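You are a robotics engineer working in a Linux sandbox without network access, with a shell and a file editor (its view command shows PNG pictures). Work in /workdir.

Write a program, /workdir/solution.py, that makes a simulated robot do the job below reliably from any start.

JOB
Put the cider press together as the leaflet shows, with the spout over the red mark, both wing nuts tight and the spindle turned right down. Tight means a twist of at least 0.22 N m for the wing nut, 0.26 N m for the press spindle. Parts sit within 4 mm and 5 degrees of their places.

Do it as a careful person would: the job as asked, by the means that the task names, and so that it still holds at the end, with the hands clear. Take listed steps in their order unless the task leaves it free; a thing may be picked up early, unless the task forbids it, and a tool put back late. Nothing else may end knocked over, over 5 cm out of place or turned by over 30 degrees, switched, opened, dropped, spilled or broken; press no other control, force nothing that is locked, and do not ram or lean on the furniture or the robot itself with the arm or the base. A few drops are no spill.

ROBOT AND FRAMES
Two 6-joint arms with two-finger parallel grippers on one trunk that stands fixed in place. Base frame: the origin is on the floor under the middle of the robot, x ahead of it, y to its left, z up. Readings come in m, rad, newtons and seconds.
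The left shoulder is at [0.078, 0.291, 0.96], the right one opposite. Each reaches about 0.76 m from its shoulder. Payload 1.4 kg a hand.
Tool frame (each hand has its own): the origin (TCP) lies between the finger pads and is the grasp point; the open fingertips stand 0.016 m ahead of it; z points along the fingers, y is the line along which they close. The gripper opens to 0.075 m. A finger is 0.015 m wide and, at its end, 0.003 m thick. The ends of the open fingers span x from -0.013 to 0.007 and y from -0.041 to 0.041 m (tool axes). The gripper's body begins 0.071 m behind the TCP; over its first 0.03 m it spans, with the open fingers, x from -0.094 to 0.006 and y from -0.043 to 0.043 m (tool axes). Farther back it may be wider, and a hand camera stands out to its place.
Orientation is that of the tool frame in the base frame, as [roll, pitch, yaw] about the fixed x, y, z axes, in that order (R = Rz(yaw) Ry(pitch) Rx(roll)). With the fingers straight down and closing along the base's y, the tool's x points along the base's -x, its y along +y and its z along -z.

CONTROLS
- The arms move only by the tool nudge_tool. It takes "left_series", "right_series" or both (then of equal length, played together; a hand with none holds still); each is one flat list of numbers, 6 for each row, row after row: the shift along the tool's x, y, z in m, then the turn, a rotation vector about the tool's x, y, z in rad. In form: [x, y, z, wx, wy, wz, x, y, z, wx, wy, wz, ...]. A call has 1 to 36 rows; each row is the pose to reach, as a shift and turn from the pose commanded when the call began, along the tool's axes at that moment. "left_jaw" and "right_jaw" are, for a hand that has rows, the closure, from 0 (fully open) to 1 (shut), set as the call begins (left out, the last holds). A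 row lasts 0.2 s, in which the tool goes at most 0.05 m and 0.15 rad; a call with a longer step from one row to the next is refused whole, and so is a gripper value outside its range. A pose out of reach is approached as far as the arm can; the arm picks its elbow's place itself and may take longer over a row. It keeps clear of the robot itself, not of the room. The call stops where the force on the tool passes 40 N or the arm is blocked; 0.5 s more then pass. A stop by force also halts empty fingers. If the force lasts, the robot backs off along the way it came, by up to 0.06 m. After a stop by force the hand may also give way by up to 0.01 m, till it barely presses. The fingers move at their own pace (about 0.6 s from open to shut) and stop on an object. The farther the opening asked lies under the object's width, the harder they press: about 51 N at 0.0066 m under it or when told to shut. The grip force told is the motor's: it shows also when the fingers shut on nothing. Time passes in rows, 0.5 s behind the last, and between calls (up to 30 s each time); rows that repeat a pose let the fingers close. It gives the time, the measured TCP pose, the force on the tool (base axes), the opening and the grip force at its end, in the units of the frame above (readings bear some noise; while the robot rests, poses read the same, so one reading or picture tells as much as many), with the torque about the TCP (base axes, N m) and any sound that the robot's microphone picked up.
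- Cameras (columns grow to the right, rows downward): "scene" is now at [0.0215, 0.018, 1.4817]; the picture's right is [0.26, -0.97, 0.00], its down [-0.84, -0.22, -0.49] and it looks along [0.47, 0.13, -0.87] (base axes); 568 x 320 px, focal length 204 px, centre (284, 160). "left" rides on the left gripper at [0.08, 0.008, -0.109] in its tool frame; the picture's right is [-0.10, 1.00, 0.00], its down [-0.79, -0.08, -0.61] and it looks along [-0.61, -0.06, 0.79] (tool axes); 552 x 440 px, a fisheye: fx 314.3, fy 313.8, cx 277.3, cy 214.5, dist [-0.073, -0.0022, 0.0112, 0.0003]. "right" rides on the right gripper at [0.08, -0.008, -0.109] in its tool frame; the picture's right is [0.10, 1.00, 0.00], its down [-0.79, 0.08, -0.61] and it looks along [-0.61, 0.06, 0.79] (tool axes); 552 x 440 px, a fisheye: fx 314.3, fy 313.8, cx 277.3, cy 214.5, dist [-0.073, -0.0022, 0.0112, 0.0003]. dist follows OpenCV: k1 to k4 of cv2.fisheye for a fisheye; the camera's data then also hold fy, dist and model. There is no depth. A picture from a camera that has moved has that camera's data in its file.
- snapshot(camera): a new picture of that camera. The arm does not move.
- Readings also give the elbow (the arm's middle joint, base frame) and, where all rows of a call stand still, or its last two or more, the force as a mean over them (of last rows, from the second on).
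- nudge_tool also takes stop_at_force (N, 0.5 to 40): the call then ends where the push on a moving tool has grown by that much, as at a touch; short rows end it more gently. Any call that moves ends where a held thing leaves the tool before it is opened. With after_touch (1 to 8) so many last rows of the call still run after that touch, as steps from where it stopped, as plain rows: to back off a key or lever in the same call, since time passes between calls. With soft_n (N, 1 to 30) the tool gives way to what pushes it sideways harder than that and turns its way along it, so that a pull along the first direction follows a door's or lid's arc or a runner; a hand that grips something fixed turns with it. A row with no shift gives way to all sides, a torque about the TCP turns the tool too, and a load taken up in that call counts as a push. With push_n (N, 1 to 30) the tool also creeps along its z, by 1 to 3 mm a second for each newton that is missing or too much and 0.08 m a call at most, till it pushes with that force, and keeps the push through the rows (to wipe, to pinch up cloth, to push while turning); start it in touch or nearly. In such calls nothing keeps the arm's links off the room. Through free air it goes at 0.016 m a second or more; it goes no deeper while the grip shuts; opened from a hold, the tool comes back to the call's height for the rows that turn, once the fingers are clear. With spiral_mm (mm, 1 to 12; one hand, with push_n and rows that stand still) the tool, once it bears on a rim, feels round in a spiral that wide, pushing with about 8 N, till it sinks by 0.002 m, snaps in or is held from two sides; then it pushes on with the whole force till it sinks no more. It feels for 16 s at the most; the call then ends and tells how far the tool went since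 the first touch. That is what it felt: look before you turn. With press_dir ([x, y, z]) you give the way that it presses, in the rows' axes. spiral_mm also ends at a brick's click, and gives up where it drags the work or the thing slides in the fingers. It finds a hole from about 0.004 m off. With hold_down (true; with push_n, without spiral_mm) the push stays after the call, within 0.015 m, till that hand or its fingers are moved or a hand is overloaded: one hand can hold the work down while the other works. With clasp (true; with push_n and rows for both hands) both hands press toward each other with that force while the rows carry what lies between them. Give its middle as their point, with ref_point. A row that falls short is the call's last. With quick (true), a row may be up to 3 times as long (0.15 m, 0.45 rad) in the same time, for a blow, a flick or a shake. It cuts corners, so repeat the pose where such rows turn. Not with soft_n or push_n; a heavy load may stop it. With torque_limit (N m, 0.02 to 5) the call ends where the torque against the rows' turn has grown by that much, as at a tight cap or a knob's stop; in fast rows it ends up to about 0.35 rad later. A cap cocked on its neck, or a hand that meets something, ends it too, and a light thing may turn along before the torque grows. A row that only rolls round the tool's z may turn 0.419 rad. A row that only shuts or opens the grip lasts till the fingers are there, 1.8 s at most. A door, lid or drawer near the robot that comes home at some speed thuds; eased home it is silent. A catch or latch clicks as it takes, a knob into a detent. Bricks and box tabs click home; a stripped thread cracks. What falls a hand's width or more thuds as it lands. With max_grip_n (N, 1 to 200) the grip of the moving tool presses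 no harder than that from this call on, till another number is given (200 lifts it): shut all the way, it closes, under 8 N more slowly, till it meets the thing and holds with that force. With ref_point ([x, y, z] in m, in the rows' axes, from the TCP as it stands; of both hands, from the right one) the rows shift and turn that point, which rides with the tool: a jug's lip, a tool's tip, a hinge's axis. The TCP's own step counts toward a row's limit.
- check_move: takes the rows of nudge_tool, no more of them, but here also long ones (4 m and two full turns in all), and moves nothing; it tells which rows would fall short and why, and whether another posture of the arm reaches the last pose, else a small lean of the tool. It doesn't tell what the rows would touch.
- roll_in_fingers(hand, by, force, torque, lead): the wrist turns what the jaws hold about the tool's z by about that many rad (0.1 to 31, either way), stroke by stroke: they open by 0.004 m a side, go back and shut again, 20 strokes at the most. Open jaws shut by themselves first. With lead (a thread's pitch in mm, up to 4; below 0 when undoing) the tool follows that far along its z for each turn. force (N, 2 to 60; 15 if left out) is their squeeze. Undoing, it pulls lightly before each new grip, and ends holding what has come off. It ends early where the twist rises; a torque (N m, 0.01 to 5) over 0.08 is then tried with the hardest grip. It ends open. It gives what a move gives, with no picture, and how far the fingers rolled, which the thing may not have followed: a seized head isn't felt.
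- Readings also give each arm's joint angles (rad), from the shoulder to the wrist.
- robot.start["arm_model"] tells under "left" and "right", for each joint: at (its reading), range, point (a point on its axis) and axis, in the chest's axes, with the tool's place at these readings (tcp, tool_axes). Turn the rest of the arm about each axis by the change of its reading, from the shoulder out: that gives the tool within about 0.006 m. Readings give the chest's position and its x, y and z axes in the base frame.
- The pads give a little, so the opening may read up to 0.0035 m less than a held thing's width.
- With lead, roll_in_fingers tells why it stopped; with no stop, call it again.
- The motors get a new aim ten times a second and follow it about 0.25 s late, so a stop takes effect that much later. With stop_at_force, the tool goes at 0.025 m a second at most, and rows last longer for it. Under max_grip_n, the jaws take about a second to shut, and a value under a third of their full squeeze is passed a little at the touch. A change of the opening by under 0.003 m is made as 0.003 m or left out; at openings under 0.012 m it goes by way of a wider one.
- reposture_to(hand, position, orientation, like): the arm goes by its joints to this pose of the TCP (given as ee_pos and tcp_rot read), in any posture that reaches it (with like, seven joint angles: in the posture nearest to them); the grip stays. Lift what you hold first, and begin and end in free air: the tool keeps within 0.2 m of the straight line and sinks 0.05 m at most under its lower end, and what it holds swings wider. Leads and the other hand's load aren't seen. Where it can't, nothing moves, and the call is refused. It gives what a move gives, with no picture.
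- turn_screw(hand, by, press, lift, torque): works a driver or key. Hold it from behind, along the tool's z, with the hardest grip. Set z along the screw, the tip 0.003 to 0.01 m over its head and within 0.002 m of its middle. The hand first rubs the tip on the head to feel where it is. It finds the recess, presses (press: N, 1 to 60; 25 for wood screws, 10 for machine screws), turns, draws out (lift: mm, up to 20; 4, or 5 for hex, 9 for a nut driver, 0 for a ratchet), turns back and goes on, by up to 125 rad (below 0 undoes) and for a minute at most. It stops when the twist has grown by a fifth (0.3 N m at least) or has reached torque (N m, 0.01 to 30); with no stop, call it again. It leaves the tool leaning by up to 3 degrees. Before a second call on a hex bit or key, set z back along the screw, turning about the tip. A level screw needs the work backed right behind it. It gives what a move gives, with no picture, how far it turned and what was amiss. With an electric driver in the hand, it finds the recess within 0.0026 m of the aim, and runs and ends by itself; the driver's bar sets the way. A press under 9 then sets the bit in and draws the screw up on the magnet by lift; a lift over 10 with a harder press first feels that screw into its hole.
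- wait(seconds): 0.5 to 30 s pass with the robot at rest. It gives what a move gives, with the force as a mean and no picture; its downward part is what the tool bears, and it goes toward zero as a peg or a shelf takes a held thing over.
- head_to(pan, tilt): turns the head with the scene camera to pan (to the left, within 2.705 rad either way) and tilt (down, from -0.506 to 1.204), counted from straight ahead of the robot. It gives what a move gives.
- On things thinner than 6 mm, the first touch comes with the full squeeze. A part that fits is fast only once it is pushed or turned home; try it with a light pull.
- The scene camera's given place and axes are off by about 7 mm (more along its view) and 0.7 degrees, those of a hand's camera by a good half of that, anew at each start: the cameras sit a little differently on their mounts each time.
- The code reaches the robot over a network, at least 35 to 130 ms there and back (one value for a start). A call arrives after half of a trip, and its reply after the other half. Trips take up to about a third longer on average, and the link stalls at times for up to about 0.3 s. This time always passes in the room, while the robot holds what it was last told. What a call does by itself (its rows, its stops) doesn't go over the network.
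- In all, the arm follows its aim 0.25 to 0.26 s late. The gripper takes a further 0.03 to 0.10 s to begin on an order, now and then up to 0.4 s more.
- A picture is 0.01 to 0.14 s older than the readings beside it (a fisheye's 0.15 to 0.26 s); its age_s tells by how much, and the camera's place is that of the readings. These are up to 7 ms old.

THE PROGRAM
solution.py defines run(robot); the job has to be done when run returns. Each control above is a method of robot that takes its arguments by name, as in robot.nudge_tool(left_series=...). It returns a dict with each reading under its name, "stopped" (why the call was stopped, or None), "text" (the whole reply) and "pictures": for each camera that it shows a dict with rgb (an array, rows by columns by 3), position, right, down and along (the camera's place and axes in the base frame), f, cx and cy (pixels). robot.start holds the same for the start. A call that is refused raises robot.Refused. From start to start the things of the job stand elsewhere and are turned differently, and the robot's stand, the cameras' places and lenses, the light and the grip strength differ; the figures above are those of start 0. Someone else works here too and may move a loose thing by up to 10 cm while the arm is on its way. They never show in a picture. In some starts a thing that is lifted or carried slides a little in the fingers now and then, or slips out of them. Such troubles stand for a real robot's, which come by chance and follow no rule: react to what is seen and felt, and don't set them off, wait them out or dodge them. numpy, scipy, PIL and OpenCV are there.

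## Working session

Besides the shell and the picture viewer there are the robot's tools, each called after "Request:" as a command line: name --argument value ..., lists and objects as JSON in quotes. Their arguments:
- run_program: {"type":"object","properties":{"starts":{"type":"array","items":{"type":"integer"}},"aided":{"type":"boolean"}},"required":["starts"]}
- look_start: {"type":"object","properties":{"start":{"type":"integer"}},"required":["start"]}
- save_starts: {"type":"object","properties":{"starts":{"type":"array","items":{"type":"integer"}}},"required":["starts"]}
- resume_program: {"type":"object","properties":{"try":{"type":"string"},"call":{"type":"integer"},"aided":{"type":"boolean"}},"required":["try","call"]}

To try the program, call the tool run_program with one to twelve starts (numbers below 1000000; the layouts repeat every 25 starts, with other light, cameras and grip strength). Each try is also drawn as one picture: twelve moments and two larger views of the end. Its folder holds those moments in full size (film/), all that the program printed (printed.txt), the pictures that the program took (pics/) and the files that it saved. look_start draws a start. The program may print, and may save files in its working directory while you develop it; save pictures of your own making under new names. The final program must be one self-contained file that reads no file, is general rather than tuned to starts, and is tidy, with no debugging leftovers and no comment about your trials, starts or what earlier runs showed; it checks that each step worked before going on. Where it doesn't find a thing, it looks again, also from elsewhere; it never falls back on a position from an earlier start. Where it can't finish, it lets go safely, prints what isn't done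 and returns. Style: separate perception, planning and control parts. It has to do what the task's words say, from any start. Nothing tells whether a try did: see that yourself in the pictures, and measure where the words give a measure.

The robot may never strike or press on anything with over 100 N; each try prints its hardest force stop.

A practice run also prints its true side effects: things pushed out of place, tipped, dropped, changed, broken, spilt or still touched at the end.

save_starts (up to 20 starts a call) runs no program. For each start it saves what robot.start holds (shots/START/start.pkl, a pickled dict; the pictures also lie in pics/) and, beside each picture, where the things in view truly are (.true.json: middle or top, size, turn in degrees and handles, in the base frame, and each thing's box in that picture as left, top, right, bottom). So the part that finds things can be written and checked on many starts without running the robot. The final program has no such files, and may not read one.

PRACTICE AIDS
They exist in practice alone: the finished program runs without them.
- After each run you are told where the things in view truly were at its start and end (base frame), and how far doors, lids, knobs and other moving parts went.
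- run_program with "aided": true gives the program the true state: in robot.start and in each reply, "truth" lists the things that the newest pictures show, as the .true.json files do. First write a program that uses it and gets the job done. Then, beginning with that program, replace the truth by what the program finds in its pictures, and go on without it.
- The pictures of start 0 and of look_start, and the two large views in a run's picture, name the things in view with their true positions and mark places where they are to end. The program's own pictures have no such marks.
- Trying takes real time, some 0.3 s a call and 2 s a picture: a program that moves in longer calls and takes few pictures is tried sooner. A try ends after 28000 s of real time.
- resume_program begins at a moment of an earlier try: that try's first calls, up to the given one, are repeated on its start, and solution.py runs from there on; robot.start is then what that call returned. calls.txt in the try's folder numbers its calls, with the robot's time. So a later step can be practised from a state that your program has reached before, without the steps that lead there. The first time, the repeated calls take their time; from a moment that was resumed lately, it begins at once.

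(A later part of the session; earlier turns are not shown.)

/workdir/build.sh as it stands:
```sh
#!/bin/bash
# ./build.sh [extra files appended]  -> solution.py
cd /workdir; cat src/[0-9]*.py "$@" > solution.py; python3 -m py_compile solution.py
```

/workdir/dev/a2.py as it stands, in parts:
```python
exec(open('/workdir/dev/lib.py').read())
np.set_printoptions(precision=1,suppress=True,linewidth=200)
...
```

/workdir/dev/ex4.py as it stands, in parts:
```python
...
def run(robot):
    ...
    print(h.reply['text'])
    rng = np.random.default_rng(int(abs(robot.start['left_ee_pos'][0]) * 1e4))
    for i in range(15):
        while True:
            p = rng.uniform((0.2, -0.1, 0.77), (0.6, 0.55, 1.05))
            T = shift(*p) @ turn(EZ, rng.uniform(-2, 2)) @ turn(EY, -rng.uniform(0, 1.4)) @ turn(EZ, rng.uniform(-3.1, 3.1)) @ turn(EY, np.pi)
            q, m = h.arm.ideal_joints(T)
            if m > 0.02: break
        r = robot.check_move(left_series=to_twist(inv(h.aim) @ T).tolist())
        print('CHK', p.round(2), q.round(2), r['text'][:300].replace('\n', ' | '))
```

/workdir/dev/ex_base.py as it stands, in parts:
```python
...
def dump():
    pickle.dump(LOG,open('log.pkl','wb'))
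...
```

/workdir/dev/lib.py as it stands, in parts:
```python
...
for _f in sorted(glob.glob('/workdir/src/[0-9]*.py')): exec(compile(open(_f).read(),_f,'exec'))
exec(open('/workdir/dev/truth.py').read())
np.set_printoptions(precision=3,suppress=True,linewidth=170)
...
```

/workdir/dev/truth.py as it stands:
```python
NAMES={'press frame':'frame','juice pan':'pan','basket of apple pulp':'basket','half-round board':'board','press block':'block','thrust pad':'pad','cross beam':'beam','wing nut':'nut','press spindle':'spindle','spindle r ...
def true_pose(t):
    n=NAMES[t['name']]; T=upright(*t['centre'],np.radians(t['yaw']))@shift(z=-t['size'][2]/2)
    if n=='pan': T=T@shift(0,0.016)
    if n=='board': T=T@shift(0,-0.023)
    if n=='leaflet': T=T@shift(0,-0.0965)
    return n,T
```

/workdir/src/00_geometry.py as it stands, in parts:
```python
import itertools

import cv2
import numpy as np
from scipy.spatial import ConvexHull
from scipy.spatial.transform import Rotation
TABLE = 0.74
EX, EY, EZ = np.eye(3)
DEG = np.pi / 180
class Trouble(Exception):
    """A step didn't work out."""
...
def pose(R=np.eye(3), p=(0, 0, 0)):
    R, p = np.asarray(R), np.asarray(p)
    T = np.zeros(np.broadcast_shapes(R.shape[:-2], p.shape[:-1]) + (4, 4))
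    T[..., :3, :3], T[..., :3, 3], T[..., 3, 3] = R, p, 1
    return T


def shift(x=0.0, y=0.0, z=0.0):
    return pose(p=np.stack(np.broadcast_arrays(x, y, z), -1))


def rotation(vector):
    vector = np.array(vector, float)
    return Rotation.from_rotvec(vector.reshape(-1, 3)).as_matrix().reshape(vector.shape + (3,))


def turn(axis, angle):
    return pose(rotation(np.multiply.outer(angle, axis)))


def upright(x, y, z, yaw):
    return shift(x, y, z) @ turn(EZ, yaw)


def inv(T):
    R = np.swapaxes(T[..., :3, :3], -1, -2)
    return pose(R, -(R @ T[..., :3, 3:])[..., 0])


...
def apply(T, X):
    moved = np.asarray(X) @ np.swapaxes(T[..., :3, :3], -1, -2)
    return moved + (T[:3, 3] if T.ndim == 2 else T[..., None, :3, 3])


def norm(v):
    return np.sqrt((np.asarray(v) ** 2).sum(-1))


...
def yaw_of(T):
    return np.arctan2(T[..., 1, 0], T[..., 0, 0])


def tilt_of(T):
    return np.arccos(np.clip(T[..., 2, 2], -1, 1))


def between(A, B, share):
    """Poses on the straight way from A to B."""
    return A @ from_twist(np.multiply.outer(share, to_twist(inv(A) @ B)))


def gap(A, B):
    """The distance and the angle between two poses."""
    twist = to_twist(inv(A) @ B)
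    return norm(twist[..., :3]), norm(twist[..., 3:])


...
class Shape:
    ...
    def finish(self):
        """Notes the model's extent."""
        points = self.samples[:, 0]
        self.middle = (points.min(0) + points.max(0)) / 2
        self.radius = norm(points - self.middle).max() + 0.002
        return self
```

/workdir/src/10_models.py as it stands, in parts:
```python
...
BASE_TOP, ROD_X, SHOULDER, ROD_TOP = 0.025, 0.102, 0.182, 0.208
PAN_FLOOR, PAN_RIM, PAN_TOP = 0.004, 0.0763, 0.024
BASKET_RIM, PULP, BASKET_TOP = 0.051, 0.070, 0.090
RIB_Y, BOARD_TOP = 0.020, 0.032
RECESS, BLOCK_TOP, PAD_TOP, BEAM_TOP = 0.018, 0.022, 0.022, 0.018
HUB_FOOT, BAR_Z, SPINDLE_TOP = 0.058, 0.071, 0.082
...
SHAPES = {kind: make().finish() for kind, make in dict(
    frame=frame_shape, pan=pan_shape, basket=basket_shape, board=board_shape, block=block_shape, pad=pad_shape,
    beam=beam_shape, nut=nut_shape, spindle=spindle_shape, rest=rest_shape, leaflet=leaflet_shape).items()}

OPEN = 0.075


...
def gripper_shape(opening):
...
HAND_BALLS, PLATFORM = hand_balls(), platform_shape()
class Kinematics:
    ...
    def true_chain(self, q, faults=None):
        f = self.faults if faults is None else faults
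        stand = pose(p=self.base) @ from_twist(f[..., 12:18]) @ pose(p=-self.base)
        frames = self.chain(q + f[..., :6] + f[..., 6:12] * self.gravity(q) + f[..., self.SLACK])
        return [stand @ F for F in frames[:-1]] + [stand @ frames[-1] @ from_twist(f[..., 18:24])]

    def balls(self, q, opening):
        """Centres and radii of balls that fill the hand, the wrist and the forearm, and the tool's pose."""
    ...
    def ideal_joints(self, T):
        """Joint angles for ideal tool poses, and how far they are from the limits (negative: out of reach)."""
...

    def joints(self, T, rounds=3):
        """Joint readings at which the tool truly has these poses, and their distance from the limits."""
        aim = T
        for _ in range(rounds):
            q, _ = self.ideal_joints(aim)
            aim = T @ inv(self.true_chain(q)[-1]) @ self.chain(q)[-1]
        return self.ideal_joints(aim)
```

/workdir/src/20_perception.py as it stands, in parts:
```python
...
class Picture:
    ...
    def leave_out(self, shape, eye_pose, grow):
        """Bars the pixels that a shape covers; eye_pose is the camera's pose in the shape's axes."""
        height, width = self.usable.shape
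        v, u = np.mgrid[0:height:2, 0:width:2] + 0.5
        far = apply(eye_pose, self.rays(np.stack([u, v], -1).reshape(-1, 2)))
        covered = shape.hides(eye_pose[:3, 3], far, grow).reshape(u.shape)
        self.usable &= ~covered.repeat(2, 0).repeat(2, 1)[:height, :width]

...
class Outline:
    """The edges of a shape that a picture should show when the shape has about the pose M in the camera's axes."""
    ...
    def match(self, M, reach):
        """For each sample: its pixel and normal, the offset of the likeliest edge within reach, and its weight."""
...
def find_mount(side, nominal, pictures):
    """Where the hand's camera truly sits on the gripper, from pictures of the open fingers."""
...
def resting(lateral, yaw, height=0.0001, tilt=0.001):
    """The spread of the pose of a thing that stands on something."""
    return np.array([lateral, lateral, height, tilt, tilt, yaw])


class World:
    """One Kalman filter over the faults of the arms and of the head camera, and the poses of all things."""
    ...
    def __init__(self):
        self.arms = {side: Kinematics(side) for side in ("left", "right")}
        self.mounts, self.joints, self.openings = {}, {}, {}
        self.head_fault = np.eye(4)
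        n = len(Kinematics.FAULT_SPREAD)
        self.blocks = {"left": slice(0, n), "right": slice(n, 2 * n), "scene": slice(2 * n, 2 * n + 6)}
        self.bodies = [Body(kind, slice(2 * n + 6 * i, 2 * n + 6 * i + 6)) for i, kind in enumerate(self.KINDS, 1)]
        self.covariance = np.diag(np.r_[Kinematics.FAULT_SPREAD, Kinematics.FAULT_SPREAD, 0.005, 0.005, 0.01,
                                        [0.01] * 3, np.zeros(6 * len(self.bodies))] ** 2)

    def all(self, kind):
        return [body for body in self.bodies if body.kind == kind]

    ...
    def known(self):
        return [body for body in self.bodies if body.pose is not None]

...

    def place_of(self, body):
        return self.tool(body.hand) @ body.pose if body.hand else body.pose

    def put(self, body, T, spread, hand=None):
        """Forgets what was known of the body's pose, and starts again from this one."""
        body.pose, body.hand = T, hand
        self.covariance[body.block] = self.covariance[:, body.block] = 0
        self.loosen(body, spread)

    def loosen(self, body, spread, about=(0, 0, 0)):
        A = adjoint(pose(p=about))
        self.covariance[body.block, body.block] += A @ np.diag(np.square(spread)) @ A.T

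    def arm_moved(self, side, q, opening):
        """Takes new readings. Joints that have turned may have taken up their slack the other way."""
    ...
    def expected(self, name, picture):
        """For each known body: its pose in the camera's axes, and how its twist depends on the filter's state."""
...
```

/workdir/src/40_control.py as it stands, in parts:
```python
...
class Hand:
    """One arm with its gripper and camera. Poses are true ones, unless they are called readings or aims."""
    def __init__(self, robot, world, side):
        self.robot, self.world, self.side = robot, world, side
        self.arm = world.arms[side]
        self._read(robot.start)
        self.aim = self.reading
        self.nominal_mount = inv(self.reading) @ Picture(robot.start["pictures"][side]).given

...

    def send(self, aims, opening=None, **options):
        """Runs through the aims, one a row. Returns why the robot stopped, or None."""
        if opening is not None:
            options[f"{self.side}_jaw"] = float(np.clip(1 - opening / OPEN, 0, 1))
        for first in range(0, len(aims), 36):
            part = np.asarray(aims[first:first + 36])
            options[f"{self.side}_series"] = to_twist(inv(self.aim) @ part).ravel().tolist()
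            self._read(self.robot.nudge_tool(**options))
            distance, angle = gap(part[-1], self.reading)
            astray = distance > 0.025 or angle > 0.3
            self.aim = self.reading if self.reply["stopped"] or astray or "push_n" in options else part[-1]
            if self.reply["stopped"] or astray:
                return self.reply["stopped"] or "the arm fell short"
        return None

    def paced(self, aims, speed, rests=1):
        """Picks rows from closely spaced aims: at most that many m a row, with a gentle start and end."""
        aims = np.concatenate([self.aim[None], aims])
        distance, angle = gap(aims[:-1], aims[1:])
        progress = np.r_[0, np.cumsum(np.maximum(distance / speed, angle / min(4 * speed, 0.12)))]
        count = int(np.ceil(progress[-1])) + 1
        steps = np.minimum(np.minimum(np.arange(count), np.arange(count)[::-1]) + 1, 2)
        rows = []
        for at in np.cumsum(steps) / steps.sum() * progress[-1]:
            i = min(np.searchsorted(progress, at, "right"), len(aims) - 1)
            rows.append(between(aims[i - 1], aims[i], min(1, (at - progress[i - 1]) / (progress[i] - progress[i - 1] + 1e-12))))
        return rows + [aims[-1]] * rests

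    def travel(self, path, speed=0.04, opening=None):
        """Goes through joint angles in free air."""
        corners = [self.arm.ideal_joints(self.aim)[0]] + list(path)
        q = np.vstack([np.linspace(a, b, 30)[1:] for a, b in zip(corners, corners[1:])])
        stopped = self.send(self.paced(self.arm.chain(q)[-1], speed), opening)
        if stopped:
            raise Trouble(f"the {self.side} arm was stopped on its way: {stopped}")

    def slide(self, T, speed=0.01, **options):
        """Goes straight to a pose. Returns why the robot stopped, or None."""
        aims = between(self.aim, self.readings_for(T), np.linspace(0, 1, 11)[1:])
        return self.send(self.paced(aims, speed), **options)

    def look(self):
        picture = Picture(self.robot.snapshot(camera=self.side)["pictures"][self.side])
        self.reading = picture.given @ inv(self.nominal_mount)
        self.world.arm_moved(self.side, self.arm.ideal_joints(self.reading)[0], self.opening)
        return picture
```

```bash
cd /workdir && python3 - <<'EOF'
s=open('src/10_models.py').read()
s=s.replace('''OPEN = 0.075
''','''

def round_pinches(count, radius, z, width):
    axes = [np.array([np.cos(a), np.sin(a), 0]) for a in np.arange(count) * (2 if radius else 1) * np.pi / count]
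    return [(radius * axis + z * EZ, axis, width, 0) for axis in axes]


# Where a part can be pinched: the point, the line along which the fingers close, the width, and a penalty.
PINCHES = dict(
    pan=round_pinches(24, PAN_RIM, 0.016, 0.003),
    basket=round_pinches(20, BASKET_RIM, 0.082, 0.007),
    board=[((x, RIB_Y, 0.024), EY, 0.012, 15 * abs(x)) for x in (-0.018, -0.009, 0, 0.009, 0.018)]
    + [((0, RIB_Y, 0.026), EX, 0.056, 0.5)],
    block=[((0, y, 0.012), EX, 0.044, 15 * abs(y)) for y in (-0.02, -0.01, 0, 0.01, 0.02)],
    pad=round_pinches(12, 0, 0.013, 0.03),
    beam=[((x, 0, 0.009), EY, 0.032, 20 * abs(x)) for x in np.arange(-4, 5) * 0.015],
    nut=[((0, 0, 0.0055), EY, 0.018, 0), ((0, 0, 0.015), EX, 0.04, 0.2)],
    spindle=[((0, 0, SPINDLE_TOP - 0.009), EY, 0.026, 0)] + [((0, 0, z), EX, 0.014, 0.6 - 8 * z) for z in (0.03, 0.036, 0.042, 0.048)],
    rest=[((x, 0, 0.024), EY, 0.06, 10 * abs(x)) for x in (-0.02, 0, 0.02)])

OPEN = 0.075
''')
open('src/10_models.py','w').write(s)
s=open('src/00_geometry.py').read()
s=s.replace("import itertools\n","import functools\nimport itertools\nfrom collections import namedtuple\n").replace("from scipy.spatial import","from scipy.sparse.csgraph import dijkstra\nfrom scipy.spatial import")
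s=s.replace('''        self.radius = norm(points - self.middle).max() + 0.002
''','''        self.radius = norm(points - self.middle).max() + 0.002
        sparse = points[np.unique((points / (self.radius / 8)).round(), axis=0, return_index=True)[1]]
        self.bulk = np.vstack([sparse, self.middle + (sparse[::3] - self.middle) * [0.5, 0.5, 1]])
''')
open('src/00_geometry.py','w').write(s)
EOF
cat > src/30_planning.py <<'EOF'


# ======================================================================== planning

Grasp = namedtuple("Grasp", "pose width opening cost")      # the pose is the tool's, in the part's axes
Move = namedtuple("Move", "side grasp goal final")
BACK = 0.04                                                 # how far the hand comes and goes along its fingers
WALL = 0.675                                                # the room is known to be free up to this y


def select(grasps, index):
    return Grasp(*(field[index] for field in grasps))


def hand_room(shape, tools, opening):
    """How far the hand is from a shape, for tool poses in the shape's axes."""
    centres = apply(tools, HAND_BALLS[:, :3] + np.multiply.outer(np.multiply.outer(opening, HAND_BALLS[:, 4]), EY))
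    return (shape.distance(centres.reshape(-1, 3)).reshape(centres.shape[:-1]) - HAND_BALLS[:, 3]).min(-1)


@functools.cache
def grasps_of(kind):
    """All grasps of a kind of part, from every side from which the hand gets at a pinch."""
    found = []
    for point, axis, width, cost in PINCHES[kind]:
        across = EX if abs(axis[2]) > 0.5 else EZ
        for y, depth in itertools.product((axis, -axis), (0.012, 0.0095, 0.007, 0.003)):
            tools = pose(np.stack([np.cross(y, across), y, across], 1), point) @ turn(EY, np.arange(48) * np.pi / 24)
            tools = tools @ shift(0.0005, 0, -depth)
            opening = min(OPEN, width + 0.016)
            free = hand_room(SHAPES[kind], tools, width + 0.002) > -0.0005
            for back in (0, 0.01, 0.02):
                free &= hand_room(SHAPES[kind], tools @ shift(z=-back), opening) > 0.0015
            found += [(tool, width, opening, cost + 50 * depth) for tool in tools[free]]
    return Grasp(*map(np.array, zip(*found)))


def seats(world, body):
    """The poses that a part may have in the press, and how far above them it has to start."""
    frame = world["frame"].pose

    def on(base, height, count):
        at = (base.pose @ shift(z=height))[:3, 3]
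        return upright(*at, yaw_of(frame) + np.arange(count) * 2 * np.pi / count)

    if body.kind == "pan":
        return on(world["frame"], BASE_TOP, 1), 0.02
    if body.kind == "basket":
        return on(world["pan"], PAN_FLOOR, 20), 0.03
    if body.kind == "board":
        poses = on(world["basket"], PULP, 2)
        taken = [other.pose for other in world.all("board") if other.fitted and other is not body]
        return (poses[gap(poses, taken[0])[1] > np.pi / 2] if taken else poses), 0.03
    if body.kind == "block":
        return on(world["frame"], BASE_TOP + PAN_FLOOR + PULP + BOARD_TOP, 2), 0.02
    if body.kind == "pad":
        return on(world["block"], RECESS, 24), 0.02
    if body.kind == "beam":
        return on(world["frame"], SHOULDER, 2), 0.035
    if body.kind == "spindle":
        return on(world["beam"], BEAM_TOP, 24), 0.015
    taken = [other.pose[:3, 3] for other in world.all("nut") if other.fitted and other is not body]
    rods = [(frame @ shift(x, 0, ROD_TOP))[:3, 3] for x in (-ROD_X, ROD_X)]
    return np.vstack([upright(*rod, np.arange(24) * np.pi / 12) for rod in rods
                      if all(norm(rod - other) > 0.05 for other in taken)]), 0.015


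class Planner:
    """Finds grasps, resting places and free ways, from what the world model holds."""

    def __init__(self, world):
        self.world = world
        self.rng = np.random.default_rng(0)
        self.table = None       # the part of the table that is known to be there, as rows of half planes

    def room(self, X, radii, without=(), side=None):
        """For each set of balls, how far it is from the table, the things, the robot and the other arm."""
        flat, r = X.reshape(-1, 3), np.broadcast_to(radii, X.shape[:-1]).ravel()
        least = np.minimum(flat[:, 2] - TABLE, WALL - flat[:, 1])
        near = flat[:, 0] < 0.27
        least[near] = np.minimum(least[near], PLATFORM.distance(flat[near]))
        for body in self.world.known():
            if body not in without:
                local = apply(inv(self.world.place_of(body)), flat)
                near = norm(local - body.shape.middle) < body.shape.radius + r + 0.04
                if near.any():
                    least[near] = np.minimum(least[near], body.shape.distance(local[near]))
        for other in set(self.world.arms) - {side} if side else ():
            centres, sizes, _ = self.world.arms[other].balls(self.world.joints[other], OPEN)
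            for centre, size in zip(centres[sizes > 0.02], sizes[sizes > 0.02]):
                least = np.minimum(least, norm(flat - centre) - size - 0.05)
        return (least - r).reshape(X.shape[:-1]).min(-1)

    def clearance(self, side, q, opening, without=(), load=None, apart=True):
        """How much room the arm has at these joint angles, with the body that it may hold."""
        centres, radii, tool = self.world.arms[side].balls(q, opening)
        radii = radii + 0.03 * np.maximum(norm(centres - tool[..., None, :3, 3]) - 0.02, 0)
        if load:
            centres = np.concatenate([centres, apply(tool @ load.pose, load.shape.bulk)], -2)
            radii = np.concatenate([radii, np.zeros(radii.shape[:-1] + (len(load.shape.bulk),))], -1)
        return self.room(centres, radii, list(without) + [load], side if apart else None)

    def rate(self, side, stations, opening, without):
        """The cost of each series of tool poses; infinite where one is out of reach or touches something."""
        arm, cost = self.world.arms[side], np.full(len(stations), np.inf)
        opening = np.broadcast_to(opening, len(stations))
        left = np.flatnonzero(stations[:, 0, 2, 2] < 0.1)
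        if len(left):
            left = left[arm.ideal_joints(stations[left])[1].min(1) > -0.04]
        if len(left):
            q, margin = arm.joints(stations[left], 1)
            left, q, margin = left[margin.min(1) > 0.05], q[margin.min(1) > 0.05], margin.min(1)[margin.min(1) > 0.05]
        if len(left):
            room = self.clearance(side, q, opening[left, None], without, apart=False).min(1)
            lean = np.arccos(-stations[left, 0, 2, 2])
            cost[left] = np.where(room > 0.0007, 0.0015 / (np.abs(room) + 0.001) + 0.03 / margin + 0.4 * lean ** 2, np.inf)
        return cost

    def rate_grasps(self, side, body, grasps, poses, rise):
        """For each pose of the body and each grasp, the cost of taking it up there or of setting it down."""
        tools = (poses[:, None] @ grasps.pose).reshape(-1, 4, 4)
        stations = np.stack([tools, shift(z=rise) @ tools, tools @ shift(z=-BACK / 2), tools @ shift(z=-BACK)], 1)
        return self.rate(side, stations, np.tile(grasps.opening, len(poses)), [body]).reshape(len(poses), -1)

    def shortlist(self, side, body, poses, rise, count):
        """The best grasps for the body at any of these poses, spread over all that work, and their costs."""
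        grasps = grasps_of(body.kind)
        cost = self.rate_grasps(side, body, grasps, poses, rise).min(0) + grasps.cost
        order = np.argsort(cost + self.rng.uniform(0, 0.5, len(cost)) * (np.isfinite(cost).sum() > count))[:count]
        order = order[np.isfinite(cost[order])]
        return select(grasps, order), cost[order]

    def free_spots(self, body, poses):
        """The poses at which the body would stand on the known part of the table, and how much room it has."""
        points = apply(poses, body.shape.bulk)
        on_table = (points[..., :2] @ self.table[:, :2].T + self.table[:, 2]).max((1, 2)) < 0
        room = self.room(points[on_table] * [1, 1, 0] + (TABLE + 0.015) * EZ + 1e-6, 0, [body])
        return poses[on_table], room

    def transfer(self, body, goals, rise):
        """The next move of the body: straight to one of the goals, or to a spot from which it gets there."""
        picks = {side: self.shortlist(side, body, body.pose[None], 0.03, 400 if len(goals) > 2 else 2000)
                 for side in self.world.arms}
        picks = {side: pick for side, pick in picks.items() if len(pick[1])}
        if not picks:
            return None
        best, move = np.inf, None
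        for side, (grasps, cost) in picks.items():
            total = cost + self.rate_grasps(side, body, grasps, goals, rise)
            i, j = np.unravel_index(total.argmin(), total.shape)
            if total[i, j] < best:
                best, move = total[i, j], Move(side, select(grasps, j), goals[i], True)
        self.best = best
        return move

    def route(self, side, goal, opening, load=None, level=False):
        """Joint angles to go through, clear of everything; a level load stays upright."""
        arm, start = self.world.arms[side], self.world.joints[side]
        ends = np.array([start, goal])
        end_room, end_tools = self.clearance(side, ends, opening, load=load), arm.true_chain(ends)[-1]

        def allowed(q):
            tools = arm.true_chain(q)[-1]
            distance, angle = gap(tools[:, None], end_tools)
            need = np.minimum((end_room - 0.002 + 0.2 * (distance + 0.1 * angle)).min(1), 0.018)
            good = self.clearance(side, q, opening, load=load) > need
            return good & (tilt_of(tools @ load.pose) < 0.3) if level else good

        def free(a, b):
            return allowed(np.linspace(a, b, int(np.abs(b - a) @ [55, 55, 40, 28, 20, 14]) + 3)).all()

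        if free(start, goal):
            return [goal]
        for count in (300, 1500):
            share = np.clip(self.rng.uniform(-0.6, 1.6, count), 0, 1)[:, None]
            tools = arm.true_chain(start + share * (goal - start))[-1]
            scale = self.rng.uniform(0.1, 1, (count, 1))
            turned = rotation(scale * self.rng.normal(0, [0.04, 0.04, 0.4] if level else 0.25, (count, 3)))
            moved = scale * (self.rng.normal(0, 0.05, (count, 3)) + [-0.03, 0, 0.12])
            q, margin = arm.joints(pose(turned @ tools[:, :3, :3], tools[:, :3, 3] + moved), 1)
            q = q[margin > 0.03]
            nodes = np.vstack([ends, q[allowed(q)][:count // 5]])
            length = norm((nodes[:, None] - nodes) * [1, 1, 0.8, 0.5, 0.4, 0.3]) + 0.08
            checked = set()
            for _ in range(count):
                total, before = dijkstra(length, indices=1, return_predecessors=True)
                if total[0] == np.inf:
                    break
                path = [0]
                while path[-1] != 1:
                    path.append(before[path[-1]])
                for edge in zip(path, path[1:]):
                    if edge not in checked and not free(*nodes[list(edge)]):
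                        length[edge] = length[edge[::-1]] = 0
                        break
                    checked.add(edge)
                else:
                    return list(nodes[path[1:]])
        raise Trouble(f"no free way for the {side} arm")
EOF
cat >> dev/truth.py <<'EOF'
def true_pose(t):
    n=NAMES[t['name']]; T=upright(*t['centre'],np.radians(t['yaw']))@shift(z=-t['size'][2]/2)
    if n=='pan': T=T@shift(0,0.016)
    if n=='board': T=T@shift(0,-0.023)
    if n=='leaflet': T=T@shift(0,-0.0965)
    if n=='spindle' and t['tilt']>30: T=upright(*t['centre'],np.radians(t['yaw']))@turn(EX,np.radians(t['tilt'])*SPINDLE_SIGN)@shift(z=-0.041)
    return n,T
SPINDLE_SIGN=1
EOF
cat > dev/p1.py <<'EOF'
exec(open('/workdir/dev/lib.py').read())
for k in PINCHES:
    t=time.time(); print(k,len(grasps_of(k).cost),len(SHAPES[k].bulk),round(time.time()-t,2))
for f in sorted(glob.glob('runs/00[78]_*/log.pkl')):
    L=pickle.load(open(f,'rb')); T={}
    for c,d,tr in L:
        for t in (tr['things'] if isinstance(tr,dict) else tr or []):
            if t['name'] in NAMES: T[t['name'],tuple(np.round(t['centre'],2))]=t
    print(f,len(T),[ (t['centre'],t['yaw'],t['tilt']) for t in T.values() if t['name'] in('leaflet','press spindle')])
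    pickle.dump(list(T.values()),open(f.replace('log.pkl','truth.pkl'),'wb'))
EOF
python3 dev/p1.py
```

```text
pan 912 171 0.37
basket 760 422 0.29
board 605 174 0.03
block 1920 147 0.02
pad 4608 144 0.07
beam 2086 106 0.03
nut 768 187 0.02
spindle 1336 70 0.07
rest 1122 139 0.01
runs/007_start0/log.pkl 13 [([0.541, 0.179, 0.787], -96.0, 0), ([0.702, -0.044, 0.873], -89.0, 0)]
runs/007_start2/log.pkl 13 [([0.699, 0.064, 0.751], 45.0, 84), ([0.871, -0.199, 0.873], -89.0, 0)]
runs/007_start4/log.pkl 13 [([0.594, 0.15, 0.781], 125.0, 0), ([0.757, -0.054, 0.873], -94.0, 0)]
runs/008_start26/log.pkl 13 [([0.639, -0.005, 0.752], -119.0, 87), ([0.769, -0.12, 0.873], -92.0, 0)]
runs/008_start28/log.pkl 13 [([0.626, 0.11, 0.751], 176.0, 84), ([0.765, -0.07, 0.873], -89.0, 0)]
runs/008_start30/log.pkl 13 [([0.631, 0.084, 0.751], 63.0, 84), ([0.804, -0.213, 0.873], -96.0, 0)]
runs/008_start31/log.pkl 13 [([0.606, 0.22, 0.781], -96.0, 0), ([0.763, 0.025, 0.873], -88.0, 0)]
runs/008_start32/log.pkl 13 [([0.619, 0.063, 0.751], -12.0, 84), ([0.768, -0.092, 0.873], -90.0, 0)]
runs/008_start33/log.pkl 13 [([0.608, 0.009, 0.751], -113.0, 84), ([0.764, -0.028, 0.873], -89.0, 0)]
runs/008_start38/log.pkl 13 [([0.461, -0.116, 0.751], -108.0, 84), ([0.675, -0.125, 0.873], -86.0, 0)]
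runs/008_start39/log.pkl 13 [([0.535, 0.036, 0.781], -2.0, 0), ([0.703, -0.072, 0.873], -95.0, 0)]
runs/008_start41/log.pkl 13 [([0.568, -0.003, 0.751], -103.0, 84), ([0.768, -0.054, 0.873], -91.0, 0)]
runs/008_start44/log.pkl 13 [([0.675, 0.066, 0.781], -89.0, 0), ([0.824, -0.129, 0.873], -89.0, 0)]
runs/008_start45/log.pkl 13 [([0.513, 0.174, 0.751], -109.0, 84), ([0.717, -0.089, 0.873], -92.0, 0)]
runs/008_start49/log.pkl 13 [([0.528, 0.285, 0.751], 124.0, 84), ([0.71, 0.094, 0.873], -87.0, 0)]
```

```bash
cd /workdir && cat >> dev/lib.py <<'EOF'
def layout_world(f):
    W=World()
    for t in pickle.load(open(f,'rb')):
        n,T=true_pose(t); b=[b for b in W.all(n) if b.pose is None][0]; W.put(b,T,resting(0.001,0.01))
    for s,a in W.arms.items():
        T=shift(0.22,0.5*a.sign,1.06)@turn(EZ,0.9*a.sign)@turn(EY,np.pi-0.2); W.arm_moved(s,a.ideal_joints(T)[0],OPEN)
    return W
EOF
cat > dev/p2.py <<'EOF'
exec(open('/workdir/dev/lib.py').read())
for f in sorted(glob.glob('runs/00[78]_*/truth.pkl')):
    W=layout_world(f); P=Planner(W); out=[]; t=time.time()
    for b in [W['pan'],W['basket']]+W.all('board')+[W['block'],W['pad'],W['beam']]+W.all('nut')+[W['spindle']]:
        goals,rise=seats(W,b)
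        pk=''.join(s[0].upper() if len(P.shortlist(s,b,b.pose[None],0.03,50)[1]) else '-' for s in W.arms)
        pl=''.join(s[0] if len(P.shortlist(s,b,goals[::max(1,len(goals)//4)],rise,50)[1]) else '-' for s in W.arms)
        m=P.transfer(b,goals,rise)
        out.append(f"{b.kind[:3]} {pk}{pl}"+(f" {m.side[0]}{P.best:.1f}" if m else '     '))
        b.pose=(m.goal if m else goals[0])@shift(z=-0.008*(b.kind=='nut')); b.fitted=True
    print(f[14:16],'|'.join(out),round(time.time()-t))
EOF
python3 dev/p2.py
```

```text
0/ pan L-lr l1.1|bas L-lr l0.6|boa LRlr l1.1|boa -Rlr r1.4|blo LRlr r1.1|pad -Rlr r1.2|bea LRlr l1.1|nut -Rlr r1.2|nut LRlr r1.3|spi LRlr l0.6 11
2/ pan L-lr l0.9|bas L-lr l1.0|boa -Rlr r2.2|boa -Rlr     |blo LRlr l1.1|pad LRlr l1.3|bea LRlr l2.4|nut LRlr l1.2|nut -Rlr r1.2|spi --lr      5
4/ pan L-lr l0.9|bas L-lr l0.8|boa LRlr l0.9|boa LRl- l1.0|blo LRlr l1.7|pad LRlr l1.7|bea LRlr l1.2|nut LRlr l1.1|nut LRlr r1.3|spi L-lr l0.6 6
26 pan L-lr l0.8|bas L-lr l0.6|boa LRlr l1.9|boa LRlr l1.1|blo LRlr l1.1|pad LRlr l1.5|bea LRlr l1.2|nut LRlr r1.4|nut -Rl-     |spi --lr      6
28 pan L-lr l0.8|bas L-lr     |boa LRlr l0.9|boa LRlr r2.0|blo --lr     |pad LRlr l1.3|bea LRlr l1.2|nut LRlr l1.1|nut LRlr l1.2|spi --lr      9
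30 pan L-lr l1.3|bas L-lr l0.7|boa -Rlr r1.5|boa -Rlr r1.8|blo LRlr l1.1|pad LRlr r1.3|bea LRlr l1.4|nut LRlr r1.2|nut LRlr l1.5|spi --lr      10
31 pan L-lr l0.8|bas L-lr l0.7|boa LRlr l1.1|boa LRlr r1.4|blo -Rlr     |pad LRlr r1.6|bea LRlr l1.2|nut -Rlr r1.2|nut LRl-     |spi --lr      6
32 pan L-lr l0.9|bas L-lr     |boa LRlr l0.9|boa LRlr r3.2|blo LRlr l1.1|pad LRlr r1.6|bea LRlr l1.2|nut -Rlr r1.7|nut -Rl-     |spi --lr      8
33 pan L-lr l0.9|bas L-lr l0.6|boa LRlr l1.2|boa -Rlr r1.4|blo LRlr l1.1|pad LRlr l1.4|bea LRlr l1.2|nut LRlr r1.2|nut LRl- l1.5|spi L-lr l1.9 8
38 pan L-lr l0.8|bas L-lr l0.8|boa LRlr l1.8|boa LRlr r1.3|blo -Rlr     |pad -Rlr r1.2|bea LRlr l1.1|nut -Rlr r1.3|nut -Rlr r1.3|spi LRlr r1.7 12
39 pan L-lr l0.8|bas L-lr l0.6|boa -Rlr     |boa LRlr r1.3|blo LRlr r1.2|pad LRlr l1.2|bea LRlr l1.2|nut LRlr r1.2|nut LRlr l1.2|spi LRlr l0.5 12
41 pan L-lr l0.9|bas L-lr l1.0|boa LRlr l1.0|boa LRlr l1.1|blo LRlr l1.5|pad LRlr l1.3|bea -Rlr     |nut LRlr r1.4|nut -Rl-     |spi --lr      8
44 pan L-lr     |bas L-lr l0.7|boa LRlr r2.4|boa -Rlr r2.3|blo LRlr l1.1|pad LRlr r1.7|bea --lr     |nut LRlr l1.3|nut LRlr r1.4|spi --lr      8
45 pan L-lr l0.8|bas L-lr     |boa LRlr l1.1|boa LRlr l1.3|blo LRl- l1.0|pad LRlr r1.7|bea LRlr l1.7|nut -Rlr r1.9|nut LRl-     |spi --lr      8
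49 pan L-lr l0.8|bas L-lr l0.6|boa LRlr l1.9|boa LRlr     |blo -Rl-     |pad LRlr l1.5|bea LRlr l1.1|nut --lr     |nut LRlr l1.1|spi L-lr l2.2 7/workdir/src/30_planning.py:115: RuntimeWarning: invalid value encountered in arccos
  lean = np.arccos(-stations[left, 0, 2, 2])
```

```bash
cd /workdir && python3 - <<'EOF'
s=open('src/30_planning.py').read()
s=s.replace("lean = np.arccos(-stations[left, 0, 2, 2])","lean = np.pi - tilt_of(stations[left, 0])")
s=s.replace('"""The poses that a part may have in the press, and how far above them it has to start."""','"""The poses that a part may have in the press, and from how far above them its way is narrow."""')
s=s.replace("BASE_TOP, 1), 0.02","BASE_TOP, 1), 0.008").replace("PAN_FLOOR, 20), 0.03","PAN_FLOOR, 20), 0.008").replace("else poses), 0.03","else poses), 0.02").replace("BOARD_TOP, 2), 0.02","BOARD_TOP, 2), 0.0").replace("RECESS, 24), 0.02","RECESS, 24), 0.004").replace("SHOULDER, 2), 0.035","SHOULDER, 2), 0.026").replace("BEAM_TOP, 24), 0.015","BEAM_TOP, 24), 0.0").replace("for other in taken)]), 0.015","for other in taken)]), 0.0")
s=s.replace('''BACK = 0.04  ''','''HOVER = 0.015                                               # how far above its way in a carried part arrives
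BACK = 0.04  ''')
open('src/30_planning.py','w').write(s)
s=open('src/20_perception.py').read()
s=s.replace('''    def place_of(self, body):''','''    def load(self, side):
        return next((body for body in self.bodies if body.hand == side), None)

    def place_of(self, body):''')
open('src/20_perception.py','w').write(s)
s=open('src/40_control.py').read()
s=s.replace('''    def send(self, aims, opening=None, **options):''','''    def send(self, aims, opening=None, **options):''')
s=s.replace('''        if stopped:
            raise Trouble(f"the {self.side} arm was stopped on its way: {stopped}")
''','''        if stopped:
            raise Trouble(f"the {self.side} arm was stopped on its way: {stopped}")
        self.trim()

    def trim(self):
        """In free air, what the reading is off the aim is partly sag or drift; this takes it into account."""
        self.aim = between(self.aim, self.reading, 0.6)
''')
s=s.replace('''    def look(self):''','''    def glide(self, T, speed=0.015, tolerance=np.inf, about=(0, 0, 0), **options):
        """Goes straight to a pose through free air, and corrects until a point of the tool is near enough."""
        for _ in range(6):
            stopped = self.slide(T, speed, **options)
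            if stopped:
                raise Trouble(f"the {self.side} hand met something: {stopped}")
            self.trim()
            if norm(apply(self.tool, about) - apply(T, about)) < tolerance:
                break

    def grip(self, opening, **options):
        self.send([self.aim], opening, **options)

    def press(self, force, rows=3, **options):
        """Creeps straight down till the tool pushes with that force."""
        down = (-EZ @ self.tool[:3, :3]).tolist()
        return self.send([self.aim] * rows, push_n=force, press_dir=down, **options)

    def look(self):''')
s=s.replace('''        count = int(np.ceil(progress[-1])) + 1
''','''        count = int(np.ceil(progress[-1])) + (progress[-1] > 0.4) or 1
''')
open('src/40_control.py','w').write(s)
EOF
cat > src/50_job.py <<'EOF'


# ======================================================================== the job

class Assembly:
    """The steps of the job, each checked by the cameras before the next begins."""

    def __init__(self, robot):
        self.robot, self.world = robot, World()
        self.hands = {side: Hand(robot, self.world, side) for side in self.world.arms}
        self.planner = Planner(self.world)

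    # ---- getting about

    def look(self, hand, only=None):
        picture = hand.look()
        picture.leave_out(gripper_shape(hand.opening), self.world.mounts[hand.side], 0.0015)
        self.world.observe(hand.side, picture, only)
        return picture

    def go(self, hand, T, opening=None):
        q, margin = hand.arm.joints(T)
        if margin < 0:
            raise Trouble(f"a pose is out of the {hand.side} arm's reach")
        load = self.world.load(hand.side)
        level = load is not None and load.kind in ("pan", "basket")
        path = self.planner.route(hand.side, q, hand.opening if opening is None else opening, load, level)
        hand.travel(path, 0.025 if load else 0.04, opening)

    def park(self, hand):
        T = hand.arm.overhead(0.22, 0.5 * hand.arm.sign, 1.06)
        if gap(hand.tool, T)[0] > 0.05:
            self.go(hand, T, OPEN)

    def use(self, side):
        """The hand of that side, with the other one out of its way."""
        for hand in self.hands.values():
            if hand.side != side:
                self.park(hand)
        return self.hands[side]

    # ---- taking and placing

    def seen(self, body):
        return body.support is not None and body.support >= World.AGREES

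    def pick(self, hand, body, grasp):
        self.go(hand, body.pose @ grasp.pose @ shift(z=-BACK), grasp.opening)
        self.world.loosen(body, resting(0.001, 0.02))
        self.look(hand)
        if not self.seen(body):
            raise Trouble(f"the {body.kind} isn't where it was")
        hand.glide(body.pose @ grasp.pose @ shift(z=-BACK / 2))
        hand.glide(body.pose @ grasp.pose, 0.008)
        self.look(hand, [body])
        if gap(hand.tool, body.pose @ grasp.pose)[0] > 0.0012:
            hand.glide(body.pose @ grasp.pose, tolerance=0.0012)
        hand.grip(0)
        if abs(hand.opening - grasp.width + 0.001) > 0.004:
            raise Trouble(f"the fingers didn't get the {body.kind}")
        self.world.put(body, inv(hand.tool) @ body.pose, [0.0005] * 3 + [0.005] * 3, hand.side)
        self.world.loosen(body, [0.001] * 3 + [0.03] * 3, grasp.pose[:3, 3])
        hand.glide(shift(z=0.03) @ hand.tool, 0.008)
        self.look(hand, [body])
        if not self.seen(body):
            raise Trouble(f"the {body.kind} isn't in the hand as it should be")

    def hold_over(self, hand, body, goal, entry):
        """Carries the body to just above the way into its goal, a function that gives the newest estimate."""
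        self.go(hand, shift(z=entry + HOVER) @ goal() @ inv(body.pose))
        self.world.loosen(body, [0.0007] * 3 + [0.02] * 3, inv(body.pose)[:3, 3])
        self.look(hand)
        if not self.seen(body):
            raise Trouble(f"the {body.kind} isn't in the hand as it should be")
        for _ in range(3):
            hand.glide(shift(z=entry + 0.004) @ goal() @ inv(body.pose), 0.008, 0.001, body.pose[:3, 3])
            self.look(hand)
            if norm((self.world.place_of(body) - goal())[:2, 3]) < 0.001:
                break

    def let_go(self, hand, body, grasp):
        self.world.put(body, self.world.place_of(body), [0.0012] * 3 + [0.015] * 3)
        hand.grip(grasp.opening)
        hand.glide(hand.tool @ shift(z=-BACK), 0.012)
        self.look(hand)

    def set_down(self, hand, body, grasp, goal, entry):
        self.hold_over(hand, body, goal, entry)
        hand.slide(goal() @ inv(body.pose), 0.005)
        hand.press(3)
        self.let_go(hand, body, grasp)

    def fit(self, body):
        goals, entry = seats(self.world, body)
        move = self.planner.transfer(body, goals, entry + HOVER)
        hand = self.use(move.side)
        self.pick(hand, body, move.grasp)
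        index = gap(goals, move.goal)[0].__add__(gap(goals, move.goal)[1]).argmin()
        self.set_down(hand, body, move.grasp, lambda: seats(self.world, body)[0][index], entry)
        body.fitted = True
EOF
python3 - <<'EOF'
s=open('/workdir/src/10_models.py').read()
s=s.replace('''    def joints(self, T, rounds=3):''','''    def overhead(self, x, y, z, yaw=None):
        """The tool at that point, as nearly fingers down as the arm gets it there, its camera looking along yaw."""
        bearing = np.arctan2(y - self.base[1], x - self.base[0])
        roll = 0 if yaw is None else yaw - bearing
        T = upright(x, y, z, bearing) @ turn(EY, -np.arange(90) * DEG) @ turn(EZ, roll) @ turn(EY, np.pi)
        return T[np.argmax(self.joints(T, 1)[1] > 0.1)]

    def joints(self, T, rounds=3):''')
open('/workdir/src/10_models.py','w').write(s)
EOF
cat > dev/hooks.py <<'EOF'


# ---- dev hooks: logging, overlays, state dumps
import pickle, os, time, traceback
np.set_printoptions(precision=1, suppress=True, linewidth=200)
exec(open('/workdir/dev/truth.py').read())
LOGF = open('log.txt', 'w', buffering=1)
def log(*a): print(*a, file=LOGF)
def overlay(pic, items, scale=2):
    im = np.clip(255 * (pic.rgb[:, :, ::-1] / 255.) ** 0.75, 0, 255).astype(np.uint8)
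    im = cv2.resize(im, None, fx=scale, fy=scale, interpolation=cv2.INTER_CUBIC)
    for i, (shape, M) in enumerate(items):
        o = Outline(pic, shape, M, items[:i] + items[i + 1:])
        if not len(o): continue
        px, n, off, w = o.match(M, 1.5)
        for p, ww in zip((px + 0.5) * scale - 0.5, w):
            u, v = int(round(p[0])), int(round(p[1]))
            im[max(v - 1, 0):v + 1, max(u - 1, 0):u + 1] = (0, 255, 0) if ww > 0.3 else (255, 0, 255)
    return im
class Spy:
    def __init__(s, robot, n=0): s.r = robot; s.start = robot.start; s.Refused = robot.Refused; s.n = n; s.truth = None; s.t = 0
    def __getattr__(s, name):
        def call(**k):
            r = getattr(s.r, name)(**k); s.n += 1; s.t = r.get('time', s.t)
            if name == 'snapshot': s.truth = r.get('truth'); s.last = r
            side = 'left' if 'left_series' in k or k.get('hand') == 'left' else 'right'
            if name in ('nudge_tool', 'roll_in_fingers'):
                rows = np.array(k.get(side + '_series', [0] * 6)).reshape(-1, 6)
                o = {a.replace(side + '_', ''): (round(b, 2) if isinstance(b, float) else b) for a, b in k.items() if 'series' not in a and a != 'press_dir'}
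                extra = [l for l in r['text'].split('\n') if not l.startswith(('left', 'right', 'time', 'chest', 'head'))]
                log(f"#{s.n} {s.t:.0f}s {side[0]} n{len(rows)}", rows[-1, :3] * 1e3, rows[-1, 3:] / DEG, o or '', 'F', np.array(r[side + '_force']), 'M', r[side + '_moment'], 'w', round(r[side + '_gripper_width'] * 1e3, 1), r['stopped'] or '', extra or '')
            return r
        return call
os.makedirs('ov', exist_ok=True); os.makedirs('state', exist_ok=True)
SPY = None
def dump_world(W): return dict(faults={s: a.faults for s, a in W.arms.items()}, mounts=W.mounts, joints=W.joints, openings=W.openings, head=W.head_fault, cov=W.covariance.astype(np.float64), bodies=[{k: v for k, v in vars(b).items() if k != 'shape'} for b in W.bodies])
def load_world(W, d):
    for s, a in W.arms.items(): a.faults = d['faults'][s]
    W.mounts, W.joints, W.openings, W.head_fault, W.covariance = d['mounts'], d['joints'], d['openings'], d['head'], d['cov']
    for b, v in zip(W.bodies, d['bodies']): vars(b).update(v)
_observe = World.observe
def observe(W, name, picture, only=None):
    before = {b: W.place_of(b) for b in W.known()}; t = time.process_time()
    pickle.dump((dump_world(W), name, [W.bodies.index(b) for b in only or []]), open(f'state/{SPY.n:03d}.pkl', 'wb'))
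    _observe(W, name, picture, only)
    log(f'  see#{SPY.n}', ' '.join(f"{b.kind[:3]}{'*' * bool(b.hand)}{b.support:.2f}" + (f"({gap(before[b], W.place_of(b))[0] * 1e3:.1f}mm,{gap(before[b], W.place_of(b))[1] / DEG:.1f})" if b.hand or gap(before[b], W.place_of(b))[0] > 0.001 else '') for b in W.known() if b.support is not None), f'{time.process_time() - t:.1f}s')
    cv2.imwrite(f'ov/{SPY.n:03d}.jpg', overlay(picture, [(b.shape, M) for b, (M, _) in W.expected(name, picture).items()])[:700], [cv2.IMWRITE_JPEG_QUALITY, 88])
World.observe = observe
def truth_report(W, kinds):
    tr = SPY.truth or []
    for t in tr:
        if NAMES.get(t['name']) in kinds and t['tilt'] < 30:
            n, T = true_pose(t); b = min(W.all(n), key=lambda b: gap(W.place_of(b), T)[0]); F = [true_pose(u)[1] for u in tr if u['name'] == 'press frame'] or [W['frame'].pose]
            log('  TRUE', n, 'in frame', (inv(F[0]) @ T)[:3, 3] * 1e3, round(yaw_of(inv(F[0]) @ T) / DEG), 'tilt', t['tilt'], 'est', (inv(W['frame'].pose) @ W.place_of(b))[:3, 3] * 1e3, round(yaw_of(inv(W['frame'].pose) @ W.place_of(b)) / DEG))
def save(A, tag):
    pickle.dump((dump_world(A.world), {s: {k: v for k, v in vars(h).items() if k in ('aim', 'reading', 'nominal_mount', 'opening', 'force', 'moment')} for s, h in A.hands.items()}, A.planner.table, SPY.n, getattr(A, 'extra', None)), open(f'state/{tag}.pkl', 'wb'))
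    log('== saved', tag, 'call', SPY.n)
def restore(robot, path):
    global SPY
    w, hands, table, n, extra = pickle.load(open(path, 'rb'))
    SPY = Spy(robot, n); SPY.start = pickle.load(open('/workdir/shots/0/start.pkl', 'rb'))
    A = Assembly(SPY); load_world(A.world, w); A.planner.table = table; A.extra = extra
    for s, h in A.hands.items(): vars(h).update(hands[s])
    return A
def begin(robot):
    global SPY
    SPY = Spy(robot)
    return Assembly(SPY)
EOF
cat > dev/ex5.py <<'EOF'

def seed(A):
    W = A.world; robot = A.robot; shots = []; T = {}
    for s, h in A.hands.items():
        p = h.tool[:3, 3]
        h.travel([h.arm.joints(h.arm.overhead(p[0], p[1], max(p[2], 1.03)))[0], h.arm.joints(h.arm.overhead(0.22, 0.5 * h.arm.sign, 1.06))[0]])
    for s, spots in (('right', [(0.26, -0.28), (0.5, -0.26), (0.55, -0.06), (0.41, -0.04), (0.26, -0.04)]), ('left', [(0.35, 0.45), (0.55, 0.3), (0.42, 0.15), (0.27, 0.15)])):
        h = A.hands[s]; mine = []
        for x, y in spots:
            h.travel([h.arm.joints(h.arm.overhead(x, y, 1.02, 0))[0]]); mine.append((s, h.look(), h.joints))
            for t in SPY.truth:
                if t['name'] in NAMES: T[t['name'], tuple(np.round(t['centre'], 2))] = t
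        W.mounts[s] = find_mount(s, h.nominal_mount, [m[1] for m in mine[:3]]); shots += mine
        if s == 'right': h.travel([h.arm.joints(h.arm.overhead(0.22, 0.5 * h.arm.sign, 1.06))[0]])
    for t in T.values():
        n, P = true_pose(t); b = [b for b in W.all(n) if b.pose is None]
        if b: W.put(b[0], P, resting(0.0007, 0.01))
    now = dict(W.joints)
    for s, p, q in shots:
        W.arm_moved(s, q, OPEN); p.leave_out(gripper_shape(OPEN), W.mounts[s], 0.0015); W.observe(s, p)
    for s, q in now.items(): W.arm_moved(s, q, OPEN)

def run(robot):
    A = begin(robot); W = A.world
    try:
        seed(A); save(A, 'survey')
        for i, b in enumerate([W['pan'], W['basket']] + W.all('board') + [W['block'], W['pad'], W['beam']]):
            log('== fit', b.kind); A.fit(b); truth_report(W, [b.kind]); save(A, f'{i}{b.kind}')
    except Exception:
        log(traceback.format_exc()); print(traceback.format_exc()[-300:])
EOF
./build.sh dev/hooks.py dev/ex5.py
```

```text
(no output)
```

Request:
run_program --starts '[0,26]' --aided true

```text
start 0: the program ran to its end; ended at 102 s after 66 calls; force stops 0; side effects: cider basket is still touched; picture: runs/009_start0/film.png
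truly, at the start (base frame, m): press frame middle [0.294, 0.11, 0.844], turned 180.0 degrees; juice pan middle [0.302, 0.341, 0.752], turned -8.0 degrees; basket of apple pulp middle [0.606, 0.355, 0.785], turned 15.0 degrees; half-round board middle [0.253, -0.183, 0.756], turned 44.0 degrees; half-round board middle [0.461, -0.299, 0.756], turned 180.0 degrees; press block middle [0.474, -0.029, 0.751], turned -5.0 degrees; thrust pad middle [0.49, -0.231, 0.751], turned -33.0 degrees; cross beam middle [0.308, -0.029, 0.749], turned -9.0 degrees; wing nut middle [0.341, -0.313, 0.75], turned -33.0 degrees; wing nut middle [0.382, -0.246, 0.75], turned 178.0 degrees; press spindle middle [0.541, 0.179, 0.787], turned -96.0 degrees; spindle rest middle [0.541, 0.179, 0.757], turned -96.0 degrees
truly, at the end (base frame, m): press frame middle [0.285, 0.107, 0.844], turned -175.0 degrees; juice pan middle [0.29, 0.124, 0.781], turned 178.0 degrees; basket of apple pulp middle [0.602, 0.361, 0.798], turned 18.0 degrees; half-round board middle [0.253, -0.183, 0.756], turned 44.0 degrees; half-round board middle [0.461, -0.299, 0.756], turned 180.0 degrees; press block middle [0.474, -0.029, 0.751], turned -5.0 degrees; thrust pad middle [0.49, -0.231, 0.751], turned -33.0 degrees; cross beam middle [0.308, -0.029, 0.749], turned -9.0 degrees; wing nut middle [0.341, -0.313, 0.75], turned -33.0 degrees; wing nut middle [0.382, -0.246, 0.75], turned 178.0 degrees; press spindle middle [0.541, 0.179, 0.787], turned -96.0 degrees; spindle rest middle [0.541, 0.179, 0.757], turned -96.0 degrees
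^^^^^^^^^^^^^
  File "solution.py", line 1160, in go
    path = self.planner.route(hand.side, q, hand.opening if opening is None else opening, load, level)
  File "solution.py", line 1027, in route
    raise Trouble(f"no free way for the {side} arm")
<run_path>.Trouble: no free way for the left arm

start 26: the program ran to its end; ended at 45 s after 29 calls; force stops 0; side effects: cider pan is still touched; picture: runs/009_start26/film.png
truly, at the start (base frame, m): press frame middle [0.4, 0.233, 0.844], turned -88.0 degrees; juice pan middle [0.351, 0.551, 0.752], turned 26.0 degrees; basket of apple pulp middle [0.593, 0.341, 0.785], turned 11.0 degrees; half-round board middle [0.243, 0.014, 0.756], turned -16.0 degrees; half-round board middle [0.28, -0.145, 0.756], turned -128.0 degrees; press block middle [0.43, -0.074, 0.751], turned -56.0 degrees; thrust pad middle [0.459, -0.157, 0.751], turned 153.0 degrees; cross beam middle [0.44, 0.012, 0.749], turned 3.0 degrees; wing nut middle [0.283, -0.292, 0.75], turned -16.0 degrees; wing nut middle [0.521, -0.135, 0.75], turned -60.0 degrees; press spindle middle [0.639, -0.005, 0.752], turned -119.0 degrees
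truly, at the end (base frame, m): press frame middle [0.4, 0.233, 0.844], turned -88.0 degrees; juice pan middle [0.354, 0.553, 0.776], turned 22.0 degrees; basket of apple pulp middle [0.593, 0.341, 0.785], turned 11.0 degrees; half-round board middle [0.243, 0.014, 0.756], turned -16.0 degrees; half-round board middle [0.28, -0.145, 0.756], turned -128.0 degrees; press block middle [0.43, -0.074, 0.751], turned -56.0 degrees; thrust pad middle [0.459, -0.157, 0.751], turned 153.0 degrees; cross beam middle [0.44, 0.012, 0.749], turned 3.0 degrees; wing nut middle [0.283, -0.292, 0.75], turned -16.0 degrees; wing nut middle [0.521, -0.135, 0.75], turned -60.0 degrees; press spindle middle [0.639, -0.005, 0.752], turned -119.0 degrees; spindle rest middle [0.558, 0.115, 0.757], turned -90.0 degrees
^^^^^^^^^^^^^
  File "solution.py", line 1160, in go
    path = self.planner.route(hand.side, q, hand.opening if opening is None else opening, load, level)
  File "solution.py", line 1027, in route
    raise Trouble(f"no free way for the {side} arm")
<run_path>.Trouble: no free way for the left arm
```

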